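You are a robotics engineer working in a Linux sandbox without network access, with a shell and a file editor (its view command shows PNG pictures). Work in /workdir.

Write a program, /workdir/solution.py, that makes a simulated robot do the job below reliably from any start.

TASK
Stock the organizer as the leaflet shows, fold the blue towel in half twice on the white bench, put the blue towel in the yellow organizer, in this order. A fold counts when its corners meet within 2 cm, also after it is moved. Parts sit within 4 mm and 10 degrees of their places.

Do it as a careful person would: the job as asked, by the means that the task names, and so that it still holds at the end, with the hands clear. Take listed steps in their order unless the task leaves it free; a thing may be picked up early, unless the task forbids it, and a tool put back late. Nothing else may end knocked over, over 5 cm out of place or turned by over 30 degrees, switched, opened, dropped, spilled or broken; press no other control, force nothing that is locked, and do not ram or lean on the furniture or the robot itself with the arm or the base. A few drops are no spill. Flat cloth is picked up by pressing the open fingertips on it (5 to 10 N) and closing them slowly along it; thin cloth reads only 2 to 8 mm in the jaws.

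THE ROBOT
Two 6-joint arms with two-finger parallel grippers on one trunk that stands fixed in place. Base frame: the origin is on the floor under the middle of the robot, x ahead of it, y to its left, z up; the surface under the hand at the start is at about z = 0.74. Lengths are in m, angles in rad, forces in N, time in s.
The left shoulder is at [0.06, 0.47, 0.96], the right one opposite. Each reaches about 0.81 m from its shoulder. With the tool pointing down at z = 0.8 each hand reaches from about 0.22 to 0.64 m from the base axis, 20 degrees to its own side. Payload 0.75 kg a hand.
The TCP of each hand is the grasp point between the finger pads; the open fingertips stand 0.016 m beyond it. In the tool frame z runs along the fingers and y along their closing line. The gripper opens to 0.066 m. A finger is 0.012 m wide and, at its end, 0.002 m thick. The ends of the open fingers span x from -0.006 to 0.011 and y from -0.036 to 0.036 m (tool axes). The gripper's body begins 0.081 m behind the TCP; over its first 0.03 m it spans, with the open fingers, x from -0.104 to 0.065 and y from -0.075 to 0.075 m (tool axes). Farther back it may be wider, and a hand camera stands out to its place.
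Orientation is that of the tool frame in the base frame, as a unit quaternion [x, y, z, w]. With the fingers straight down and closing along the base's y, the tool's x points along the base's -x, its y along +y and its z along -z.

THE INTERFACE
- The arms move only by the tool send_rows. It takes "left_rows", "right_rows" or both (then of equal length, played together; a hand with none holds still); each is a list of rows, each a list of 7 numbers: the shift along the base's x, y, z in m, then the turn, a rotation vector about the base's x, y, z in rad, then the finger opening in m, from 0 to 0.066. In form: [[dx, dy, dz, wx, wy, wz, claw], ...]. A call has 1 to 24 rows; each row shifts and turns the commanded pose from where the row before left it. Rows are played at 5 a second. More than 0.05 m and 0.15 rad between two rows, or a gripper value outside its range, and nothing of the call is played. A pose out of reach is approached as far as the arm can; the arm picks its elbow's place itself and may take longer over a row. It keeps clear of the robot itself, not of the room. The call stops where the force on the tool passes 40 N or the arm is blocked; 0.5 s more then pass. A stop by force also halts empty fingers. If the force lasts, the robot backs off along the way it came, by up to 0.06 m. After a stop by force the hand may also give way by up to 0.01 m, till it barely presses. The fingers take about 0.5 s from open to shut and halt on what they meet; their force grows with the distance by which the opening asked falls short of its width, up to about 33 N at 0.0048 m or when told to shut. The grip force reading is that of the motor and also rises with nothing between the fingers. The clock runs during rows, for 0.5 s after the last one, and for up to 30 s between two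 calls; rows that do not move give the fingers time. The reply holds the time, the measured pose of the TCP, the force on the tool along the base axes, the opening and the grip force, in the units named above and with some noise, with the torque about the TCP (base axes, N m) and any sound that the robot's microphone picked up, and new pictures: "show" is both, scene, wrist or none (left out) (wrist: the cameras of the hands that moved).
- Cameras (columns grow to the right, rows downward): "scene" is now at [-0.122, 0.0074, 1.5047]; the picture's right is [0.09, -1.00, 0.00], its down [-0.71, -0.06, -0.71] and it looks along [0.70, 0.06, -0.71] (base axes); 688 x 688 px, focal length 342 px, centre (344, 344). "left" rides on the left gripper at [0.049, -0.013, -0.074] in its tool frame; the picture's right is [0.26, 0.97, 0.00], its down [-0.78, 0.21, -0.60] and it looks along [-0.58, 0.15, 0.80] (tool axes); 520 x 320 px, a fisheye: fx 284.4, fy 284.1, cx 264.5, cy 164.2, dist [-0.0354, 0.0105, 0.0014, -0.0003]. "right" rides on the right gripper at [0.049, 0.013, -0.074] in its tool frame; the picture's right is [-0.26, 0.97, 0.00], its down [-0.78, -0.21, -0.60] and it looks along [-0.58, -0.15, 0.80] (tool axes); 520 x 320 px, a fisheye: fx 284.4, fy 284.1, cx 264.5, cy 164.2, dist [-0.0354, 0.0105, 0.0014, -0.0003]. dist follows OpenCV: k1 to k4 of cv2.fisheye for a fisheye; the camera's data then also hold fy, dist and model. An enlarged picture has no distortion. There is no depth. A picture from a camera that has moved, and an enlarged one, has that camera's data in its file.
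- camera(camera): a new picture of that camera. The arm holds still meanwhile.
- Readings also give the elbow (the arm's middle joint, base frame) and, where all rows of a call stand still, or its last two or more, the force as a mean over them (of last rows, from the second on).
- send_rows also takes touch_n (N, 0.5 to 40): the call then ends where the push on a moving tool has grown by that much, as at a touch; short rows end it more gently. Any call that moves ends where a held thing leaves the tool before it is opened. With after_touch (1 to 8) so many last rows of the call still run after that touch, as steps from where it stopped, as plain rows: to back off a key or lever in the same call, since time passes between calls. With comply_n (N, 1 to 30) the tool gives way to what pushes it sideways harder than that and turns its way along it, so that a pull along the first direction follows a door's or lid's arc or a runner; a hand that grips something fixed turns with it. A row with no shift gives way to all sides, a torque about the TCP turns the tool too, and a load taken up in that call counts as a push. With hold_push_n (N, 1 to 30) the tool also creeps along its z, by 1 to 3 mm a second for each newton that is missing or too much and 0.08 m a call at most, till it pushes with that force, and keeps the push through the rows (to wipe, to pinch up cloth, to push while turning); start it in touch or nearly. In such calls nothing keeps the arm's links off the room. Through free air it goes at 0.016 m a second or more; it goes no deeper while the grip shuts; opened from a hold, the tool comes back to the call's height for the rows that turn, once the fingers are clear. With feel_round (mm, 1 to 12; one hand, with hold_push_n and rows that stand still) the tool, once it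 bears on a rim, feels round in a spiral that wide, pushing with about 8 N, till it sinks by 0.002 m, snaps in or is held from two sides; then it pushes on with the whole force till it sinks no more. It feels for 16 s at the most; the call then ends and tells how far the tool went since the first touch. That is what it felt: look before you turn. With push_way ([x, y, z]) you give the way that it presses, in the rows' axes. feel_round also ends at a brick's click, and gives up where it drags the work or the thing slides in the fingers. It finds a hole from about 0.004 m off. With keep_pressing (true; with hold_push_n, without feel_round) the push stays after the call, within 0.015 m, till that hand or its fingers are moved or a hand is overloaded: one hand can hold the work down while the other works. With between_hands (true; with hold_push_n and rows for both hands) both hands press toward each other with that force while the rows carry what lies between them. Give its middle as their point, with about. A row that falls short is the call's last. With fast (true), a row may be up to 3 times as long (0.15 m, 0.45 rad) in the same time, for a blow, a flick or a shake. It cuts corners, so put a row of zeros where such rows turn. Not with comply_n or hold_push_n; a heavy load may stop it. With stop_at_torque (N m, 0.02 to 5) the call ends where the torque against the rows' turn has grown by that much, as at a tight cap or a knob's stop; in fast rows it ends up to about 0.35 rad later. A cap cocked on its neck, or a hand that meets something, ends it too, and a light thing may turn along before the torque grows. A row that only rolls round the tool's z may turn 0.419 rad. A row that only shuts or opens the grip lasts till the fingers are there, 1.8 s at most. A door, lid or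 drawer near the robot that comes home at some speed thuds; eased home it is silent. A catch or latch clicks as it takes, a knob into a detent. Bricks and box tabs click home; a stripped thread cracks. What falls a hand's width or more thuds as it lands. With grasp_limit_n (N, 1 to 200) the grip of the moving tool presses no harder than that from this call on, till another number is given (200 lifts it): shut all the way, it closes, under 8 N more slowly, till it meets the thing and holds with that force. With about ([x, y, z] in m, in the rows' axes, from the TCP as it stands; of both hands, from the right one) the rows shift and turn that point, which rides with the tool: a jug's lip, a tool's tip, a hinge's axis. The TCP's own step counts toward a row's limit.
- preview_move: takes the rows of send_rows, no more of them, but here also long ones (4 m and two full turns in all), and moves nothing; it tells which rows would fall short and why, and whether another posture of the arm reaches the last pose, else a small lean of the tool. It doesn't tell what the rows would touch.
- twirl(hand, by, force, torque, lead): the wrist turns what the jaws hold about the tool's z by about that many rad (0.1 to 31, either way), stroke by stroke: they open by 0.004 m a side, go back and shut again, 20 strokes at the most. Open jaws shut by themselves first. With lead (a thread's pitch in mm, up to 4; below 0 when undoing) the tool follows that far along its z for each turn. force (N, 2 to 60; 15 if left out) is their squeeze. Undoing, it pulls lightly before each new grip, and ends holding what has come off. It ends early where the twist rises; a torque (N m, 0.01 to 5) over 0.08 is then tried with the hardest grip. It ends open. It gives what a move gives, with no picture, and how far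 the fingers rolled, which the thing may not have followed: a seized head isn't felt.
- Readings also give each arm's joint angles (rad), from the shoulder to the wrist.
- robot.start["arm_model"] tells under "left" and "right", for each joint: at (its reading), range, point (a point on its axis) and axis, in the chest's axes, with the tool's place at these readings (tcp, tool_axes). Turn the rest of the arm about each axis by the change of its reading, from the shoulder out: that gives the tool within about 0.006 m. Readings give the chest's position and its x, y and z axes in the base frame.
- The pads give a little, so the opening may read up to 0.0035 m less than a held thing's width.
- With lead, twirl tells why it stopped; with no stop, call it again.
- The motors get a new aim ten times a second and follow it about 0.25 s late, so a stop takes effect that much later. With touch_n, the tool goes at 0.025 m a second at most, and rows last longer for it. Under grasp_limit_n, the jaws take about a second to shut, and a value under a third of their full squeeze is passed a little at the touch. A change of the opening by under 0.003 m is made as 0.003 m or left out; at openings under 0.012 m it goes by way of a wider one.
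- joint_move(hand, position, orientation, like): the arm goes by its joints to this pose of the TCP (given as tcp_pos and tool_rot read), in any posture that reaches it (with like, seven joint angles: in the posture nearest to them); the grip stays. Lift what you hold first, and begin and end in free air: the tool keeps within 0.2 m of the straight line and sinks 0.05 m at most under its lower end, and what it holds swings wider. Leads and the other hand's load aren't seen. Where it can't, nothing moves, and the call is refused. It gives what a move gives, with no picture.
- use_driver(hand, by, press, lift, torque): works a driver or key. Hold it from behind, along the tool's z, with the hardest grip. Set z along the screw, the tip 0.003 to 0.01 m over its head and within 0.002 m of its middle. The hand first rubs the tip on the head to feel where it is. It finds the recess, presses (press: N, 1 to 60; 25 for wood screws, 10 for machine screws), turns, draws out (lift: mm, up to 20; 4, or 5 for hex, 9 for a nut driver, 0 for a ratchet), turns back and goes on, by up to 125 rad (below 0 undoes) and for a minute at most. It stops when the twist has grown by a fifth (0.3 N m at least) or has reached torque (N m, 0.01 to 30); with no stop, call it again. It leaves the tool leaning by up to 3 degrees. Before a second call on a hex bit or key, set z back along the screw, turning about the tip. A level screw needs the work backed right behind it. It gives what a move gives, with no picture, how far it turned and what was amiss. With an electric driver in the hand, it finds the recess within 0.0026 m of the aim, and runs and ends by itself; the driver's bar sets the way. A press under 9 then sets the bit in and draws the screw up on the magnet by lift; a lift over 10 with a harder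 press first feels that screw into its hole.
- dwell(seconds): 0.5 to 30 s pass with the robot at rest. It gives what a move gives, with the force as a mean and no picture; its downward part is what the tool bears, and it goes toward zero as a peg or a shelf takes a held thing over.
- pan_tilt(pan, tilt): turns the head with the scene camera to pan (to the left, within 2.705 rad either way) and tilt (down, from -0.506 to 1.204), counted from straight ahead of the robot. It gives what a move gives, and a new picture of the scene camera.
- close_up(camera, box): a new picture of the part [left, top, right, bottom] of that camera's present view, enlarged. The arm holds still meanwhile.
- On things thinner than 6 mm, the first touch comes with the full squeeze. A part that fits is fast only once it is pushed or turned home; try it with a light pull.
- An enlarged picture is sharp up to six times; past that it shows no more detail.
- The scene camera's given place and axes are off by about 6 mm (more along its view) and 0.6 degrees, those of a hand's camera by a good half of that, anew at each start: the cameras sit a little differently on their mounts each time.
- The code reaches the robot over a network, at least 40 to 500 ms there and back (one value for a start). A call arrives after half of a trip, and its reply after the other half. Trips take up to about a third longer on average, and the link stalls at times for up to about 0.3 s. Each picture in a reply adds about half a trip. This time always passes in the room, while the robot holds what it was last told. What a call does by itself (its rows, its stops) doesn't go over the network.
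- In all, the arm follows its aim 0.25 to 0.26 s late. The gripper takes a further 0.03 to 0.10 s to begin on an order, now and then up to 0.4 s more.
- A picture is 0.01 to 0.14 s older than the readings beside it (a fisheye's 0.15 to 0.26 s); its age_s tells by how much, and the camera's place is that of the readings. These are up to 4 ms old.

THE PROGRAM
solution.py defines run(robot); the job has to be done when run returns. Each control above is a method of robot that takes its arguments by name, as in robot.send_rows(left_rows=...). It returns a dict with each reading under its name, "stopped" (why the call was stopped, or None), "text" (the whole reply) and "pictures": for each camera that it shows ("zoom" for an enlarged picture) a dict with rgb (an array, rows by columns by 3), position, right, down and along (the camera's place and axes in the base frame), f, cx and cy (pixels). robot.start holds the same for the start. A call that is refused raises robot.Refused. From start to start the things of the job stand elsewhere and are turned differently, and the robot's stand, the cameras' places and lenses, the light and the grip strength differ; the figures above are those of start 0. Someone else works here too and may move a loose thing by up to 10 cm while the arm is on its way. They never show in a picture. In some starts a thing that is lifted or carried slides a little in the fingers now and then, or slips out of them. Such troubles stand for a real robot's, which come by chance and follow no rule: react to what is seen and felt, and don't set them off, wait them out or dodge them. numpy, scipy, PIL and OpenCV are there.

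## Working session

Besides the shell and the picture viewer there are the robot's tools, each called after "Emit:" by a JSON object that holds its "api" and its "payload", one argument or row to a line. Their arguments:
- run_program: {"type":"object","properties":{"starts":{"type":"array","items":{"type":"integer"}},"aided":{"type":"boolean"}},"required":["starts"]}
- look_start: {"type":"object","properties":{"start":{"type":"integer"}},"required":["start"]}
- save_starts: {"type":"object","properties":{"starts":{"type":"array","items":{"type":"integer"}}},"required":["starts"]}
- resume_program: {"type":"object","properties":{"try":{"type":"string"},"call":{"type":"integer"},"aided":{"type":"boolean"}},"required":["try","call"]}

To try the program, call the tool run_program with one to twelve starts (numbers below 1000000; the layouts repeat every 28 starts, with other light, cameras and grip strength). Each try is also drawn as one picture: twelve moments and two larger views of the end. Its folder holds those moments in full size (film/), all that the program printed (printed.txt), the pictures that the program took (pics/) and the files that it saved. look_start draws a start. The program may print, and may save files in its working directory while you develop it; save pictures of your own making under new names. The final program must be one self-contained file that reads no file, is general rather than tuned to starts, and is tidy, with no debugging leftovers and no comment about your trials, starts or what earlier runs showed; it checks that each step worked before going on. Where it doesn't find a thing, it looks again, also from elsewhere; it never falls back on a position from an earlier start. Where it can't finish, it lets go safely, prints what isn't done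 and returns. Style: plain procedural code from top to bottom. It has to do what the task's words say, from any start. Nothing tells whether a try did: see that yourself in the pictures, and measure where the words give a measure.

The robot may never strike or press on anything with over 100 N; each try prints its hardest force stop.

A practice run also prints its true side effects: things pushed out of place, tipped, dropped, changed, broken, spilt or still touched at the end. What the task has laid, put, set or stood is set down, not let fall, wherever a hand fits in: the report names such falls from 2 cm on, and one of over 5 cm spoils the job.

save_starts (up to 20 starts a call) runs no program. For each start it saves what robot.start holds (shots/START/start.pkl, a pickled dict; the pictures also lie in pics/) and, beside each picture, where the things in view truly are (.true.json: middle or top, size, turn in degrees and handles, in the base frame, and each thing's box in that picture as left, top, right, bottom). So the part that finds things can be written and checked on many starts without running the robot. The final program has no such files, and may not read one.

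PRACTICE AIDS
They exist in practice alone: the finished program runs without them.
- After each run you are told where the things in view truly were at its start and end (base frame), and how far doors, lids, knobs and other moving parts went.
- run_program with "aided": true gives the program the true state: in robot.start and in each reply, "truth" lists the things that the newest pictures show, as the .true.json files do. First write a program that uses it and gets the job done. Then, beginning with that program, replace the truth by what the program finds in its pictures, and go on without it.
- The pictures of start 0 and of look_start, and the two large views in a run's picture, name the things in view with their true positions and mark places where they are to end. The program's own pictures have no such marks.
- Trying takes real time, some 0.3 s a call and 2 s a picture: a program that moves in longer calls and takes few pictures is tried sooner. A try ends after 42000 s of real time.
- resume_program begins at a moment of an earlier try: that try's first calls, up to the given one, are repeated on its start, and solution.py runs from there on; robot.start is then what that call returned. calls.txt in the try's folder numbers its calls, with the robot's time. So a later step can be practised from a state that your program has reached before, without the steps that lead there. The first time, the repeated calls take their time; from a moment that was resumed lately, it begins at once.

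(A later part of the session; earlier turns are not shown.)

```bash
cd /workdir; python3 dev/mm.py 054 4 480 2:held_l 7:held_l 3:held_l 2:over_l:1; cp view/a.png view/b.png; python3 dev/mm.py 051 4 480 0:held_l 0:near_l 0:over_l 0:low2_l;  python3 -c "
import cv2,numpy as np; cv2.imwrite('view/a.png',np.vstack([cv2.imread('view/b.png'),cv2.imread('view/a.png')]))"
```

```text
(no output)
```

View /workdir/view/a.png

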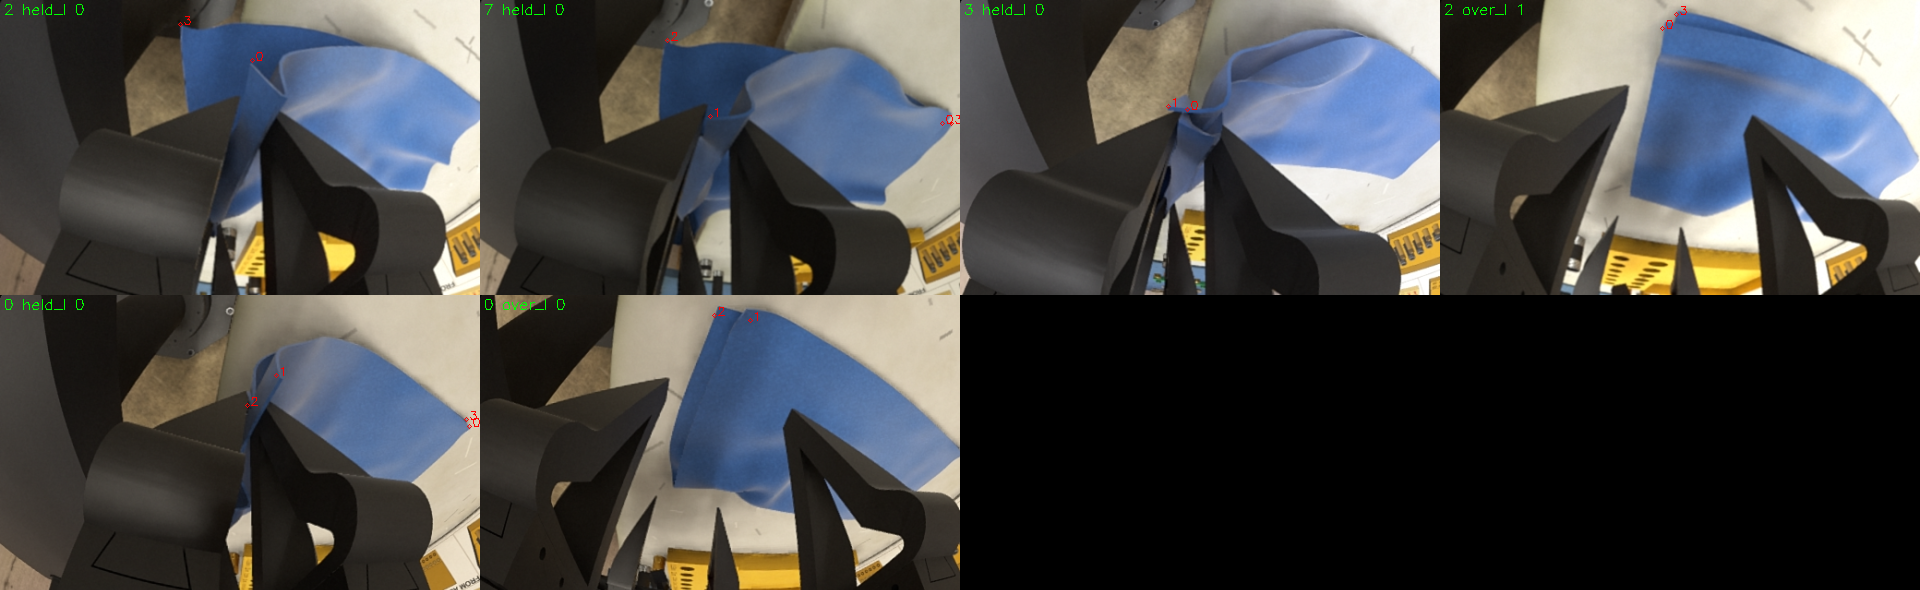

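```bash
cd /workdir; sed -n 118,178p dev/cloth.py | cut -c1-200; sed -n 1,12p dev/c2.py | cut -c1-220
```

```text
class Cloth:
    def __init__(s,nx=22,ny=20,size=(0.333,0.297),dt=0.001,**par):
        s.nx,s.ny,s.dt=nx,ny,dt; B=s.B=jit.Block(); N=nx*ny; I=np.arange(N).reshape(nx,ny); s.I=I; s.h=h=size[0]/(nx-1)
        s.U=np.stack(np.meshgrid(np.linspace(-.5,.5,nx)*size[0],np.linspace(-.5,.5,ny)*size[1],[0.001],indexing='ij'),-1).reshape(N,3)
        T=[];BL=[]
        for bi in range(0,nx-1,3):
            for bj in range(0,ny-1,3):
                n0=len(T)
                for i in range(bi,min(bi+3,nx-1)):
                    for j in range(bj,min(bj+3,ny-1)):
                        a,b,c,d=I[i,j],I[i+1,j],I[i+1,j+1],I[i,j+1]; T+=[(a,b,c),(a,c,d)] if (i+j)%2==0 else [(a,b,d),(b,c,d)]
                BL.append((n0,len(T)))
        s.T=T=np.array(T); opp={(t[k],t[(k+1)%3]):t[(k+2)%3] for t in T for k in range(3)}
        H=np.array([(a,b,c,opp[b,a]) for (a,b),c in opp.items() if a<b and (b,a) in opp]); s.H=H
        r=np.random.RandomState(0); pair=lambda A,Bb:np.stack([A.ravel(),Bb.ravel()],1)
        E=np.vstack([pair(I[:-1,:-1],I[1:,1:]),pair(I[1:,:-1],I[:-1,1:]),pair(I[0:-1:2],I[1::2]),pair(I[1:-1:2],I[2::2]),pair(I[:,0:-1:2],I[:,1::2]),pair(I[:,1:-1:2],I[:,2::2])]); s.nd=2*(nx-1)*(ny-1)
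        def put(name,v,ints=False):
            v=np.asarray(v); a=B.new(name,len(v),v.shape[1] if ints else 0)
            if ints: a[:]=v
            elif v.ndim==1: a[:]=v[:,None]
            else: a[:,:3]=v
            return a
        s.X=put('X',s.U); s.X0=put('X0',s.U); put('U',s.U); put('TU',s.U[T].mean(1)); put('TC',s.U[T].mean(1)); put('T',T,1); put('BL',BL,1); put('BC',np.zeros((len(BL),3))); put('BW',[1/(b-a) for a,b
        s.W=put('W',np.ones(N)); s.PV=put('PV',np.zeros((N,3))); put('H',H,1); put('E',E,1); put('L',np.linalg.norm(s.U[E[:,0]]-s.U[E[:,1]],axis=1)); s.K=put('K',np.ones(len(E))); s.KC=put('KC',np.one
        s.H0,s.HP,s.HK,s.HY=[put(n,np.zeros(len(H))) for n in('H0','HP','HK','HY')]; B.new('C',20000,2); B.new('S',20000)
        put('G',[[0,0,-9.81*dt*dt]]); put('Z',[[0,0,1.]]); put('XY',[[1.,1,0]]); s.P={n:put(n,[0.]) for n in('DAMP','MUB','MUC','THICK','FLOW','BD','ELAS')}
        s.run=B.compile(SRC,N=N,NB=len(BL),NH=len(H),NE=len(E),SUB=int(round(0.01/dt)),BR2=(2.2*h+0.008)**2,TR2=(0.85*h+0.004)**2,NEAR2=(1.15*h)**2)
        s.cor=np.array([I[0,0],I[-1,0],I[-1,-1],I[0,-1]]); s.set(**par); s.pins=np.zeros(0,int)
    def set(s,Lb=0.02,mub=0.35,muc=0.8,drag=2.0,shear=0.1,yld=40.,flow=20.,bd=0.004,elas=0.0,thick=0.002,comp=0.05,dcomp=0.005):
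        el=np.linalg.norm(s.U[s.H[:,0]]-s.U[s.H[:,1]],axis=1); A=s.h*(s.U[1,1]-s.U[0,1])
        s.HK[:]=(9.81*Lb**3/(1+elas)*el**2/A/A*s.dt**2)[:,None]; s.HY[:]=(yld*A/el)[:,None]; s.K[:s.nd]=shear; s.KC[:]=comp; s.KC[:s.nd]=min(dcomp,shear)
        for k,v in dict(DAMP=1-drag*s.dt,MUB=mub,MUC=muc,THICK=thick,FLOW=flow*s.dt,BD=bd/s.dt,ELAS=elas).items(): s.P[k][:]=v
    @property
    def x(s): return s.X[:,:3]
    def get(s): return s.X.copy(),s.H0.copy(),s.HP.copy()
    def load(s,st): s.X[:],s.H0[:],s.HP[:]=st; s.X0[:]=s.X; s.pin([])
    def flat(s,mid=(0,0),yaw=0):
        c,n=np.cos(yaw),np.sin(yaw); s.X[:,:3]=s.U@np.array([[c,n,0],[-n,c,0],[0,0,1]])+[*mid,0]; s.X0[:]=s.X; s.H0[:]=0; s.HP[:]=0; s.pin([])
    def pin(s,idx): s.pins=np.array(idx,int); s.W[:]=1; s.W[s.pins]=0; s.PV[:]=0
    def step(s,goal=None):
        if len(s.pins): s.PV[s.pins,:3]=0 if goal is None else (goal-s.x[s.pins])*s.dt/0.01
        s.run()
    def wait(s,t):
        for _ in range(int(t*100)): s.step()
    def area(s):
        m=np.zeros((400,400),np.uint8); P=(((s.x[:,:2]-s.x[:,:2].mean(0))/0.0015+200)*16).astype(np.int32)
        for t in P[s.T]: cv2.fillConvexPoly(m,t,1,8,4)
        return (m.sum()-0.5*len(max(cv2.findContours(m,0,1)[0],key=len)))*0.0015**2/(0.333*0.297)
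    def draw(s,size=220,mid=None,half=0.3,el=1.57,az=0.0,text=''):
        x=s.x-[*(s.x[:,:2].mean(0) if mid is None else mid),0]; im=np.full((size,size,3),235,np.uint8)
        f=np.array([np.cos(az)*np.cos(el),np.sin(az)*np.cos(el),-np.sin(el)]); r=np.array([np.sin(az),-np.cos(az),0]); d=np.cross(f,r)
        px=np.stack([x@r,x@d],1)*size/2/half+size/2; n=np.cross(x[s.T[:,1]]-x[s.T[:,0]],x[s.T[:,2]]-x[s.T[:,0]]); n/=np.linalg.norm(n,axis=1)[:,None]
        front=n@f<0; sh=0.45+0.55*np.clip((n*np.where(front,1,-1)[:,None])@[0.45,0.45,0.77],0,1); col=np.where(front[:,None],[230,150,90],[90,170,240])*sh[:,None]
        P=(px*16).astype(np.int32)[s.T]
        for k in np.argsort(s.x[s.T,2].mean(1)): cv2.fillConvexPoly(im,P[k],col[k].tolist(),8,4)
        I=s.I; cv2.polylines(im,[(px[np.r_[I[:,0],I[-1],I[::-1,-1],I[0,::-1]]]*16).astype(np.int32)],True,(60,60,60),1,cv2.LINE_AA,4)
        for k,c in enumerate(s.cor): cv2.putText(im,str(k),tuple(px[c].astype(int).tolist()),0,0.4,(0,0,220),1)
        cv2.putText(im,text,(2,12),0,0.42,(0,90,0),1); return im
def sheet(ims,cols,fn='/workdir/view/a.png'):
    ims=ims+[ims[0]*0]*(-len(ims)%cols); cv2.imwrite(fn,np.vstack([np.hstack(ims[i:i+cols]) for i in range(0,len(ims),cols)]))
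# calibrate local cloth on real runs (corner tracks + final silhouettes)
from copt import *
from scipy.spatial import cKDTree
G={}; exec(open('p1_core.py').read()+open('p4_towel.py').read(),G)
def outline(fn): cam,_=pickle.load(open('../runs/'+fn,'rb')); return cam['pos'],G['towel_outline'](cam)[::3]-[0.003,0.003]
P6=[[361,688],[394,405],[721,447],[680,737]]; P8=[[631,593],[343,542],[400,220],[684,264]]
def arc(a,b,h,n=7):
    t=np.linspace(0,1,n)[1:]; a,b=np.array(a),np.array(b); return [np.c_[a+np.outer((1-np.cos(np.pi*t))/2,b-a),757+h*np.sin(np.pi*t)]]
# name: start corners, real index of local corner 0 (long side 0-1), [(pin, [(segment, real corners xy or None)], silhouette)]
R={'16':(P6,1,[(1,[([(394,407,758),(375,527,891)],[348,727,375,527,635,402,669,696]),([(374,550,893),(369,575,872),(353,671,773)],[348,749,353,671,657,560,669,691]),([(349,756,752)],[369,800,349,756,618,560,662,679])],No
   '17':(P6,1,[(1,[([(394,407,758),(382,490,822),(371,537,838)],[349,713,371,537,657,411,670,706]),([(363,600,852),(356,645,822),(352,665,775)],[348,737,352,665,666,584,670,697]),([(347,742,752)],[349,790,347,742,643,590
   '14':(P6,1,[(1,[(arc((405,410),(392,655),70)[0],[348,694,392,655,643,490,673,719])],'014_start6/top01.pkl')]),
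```

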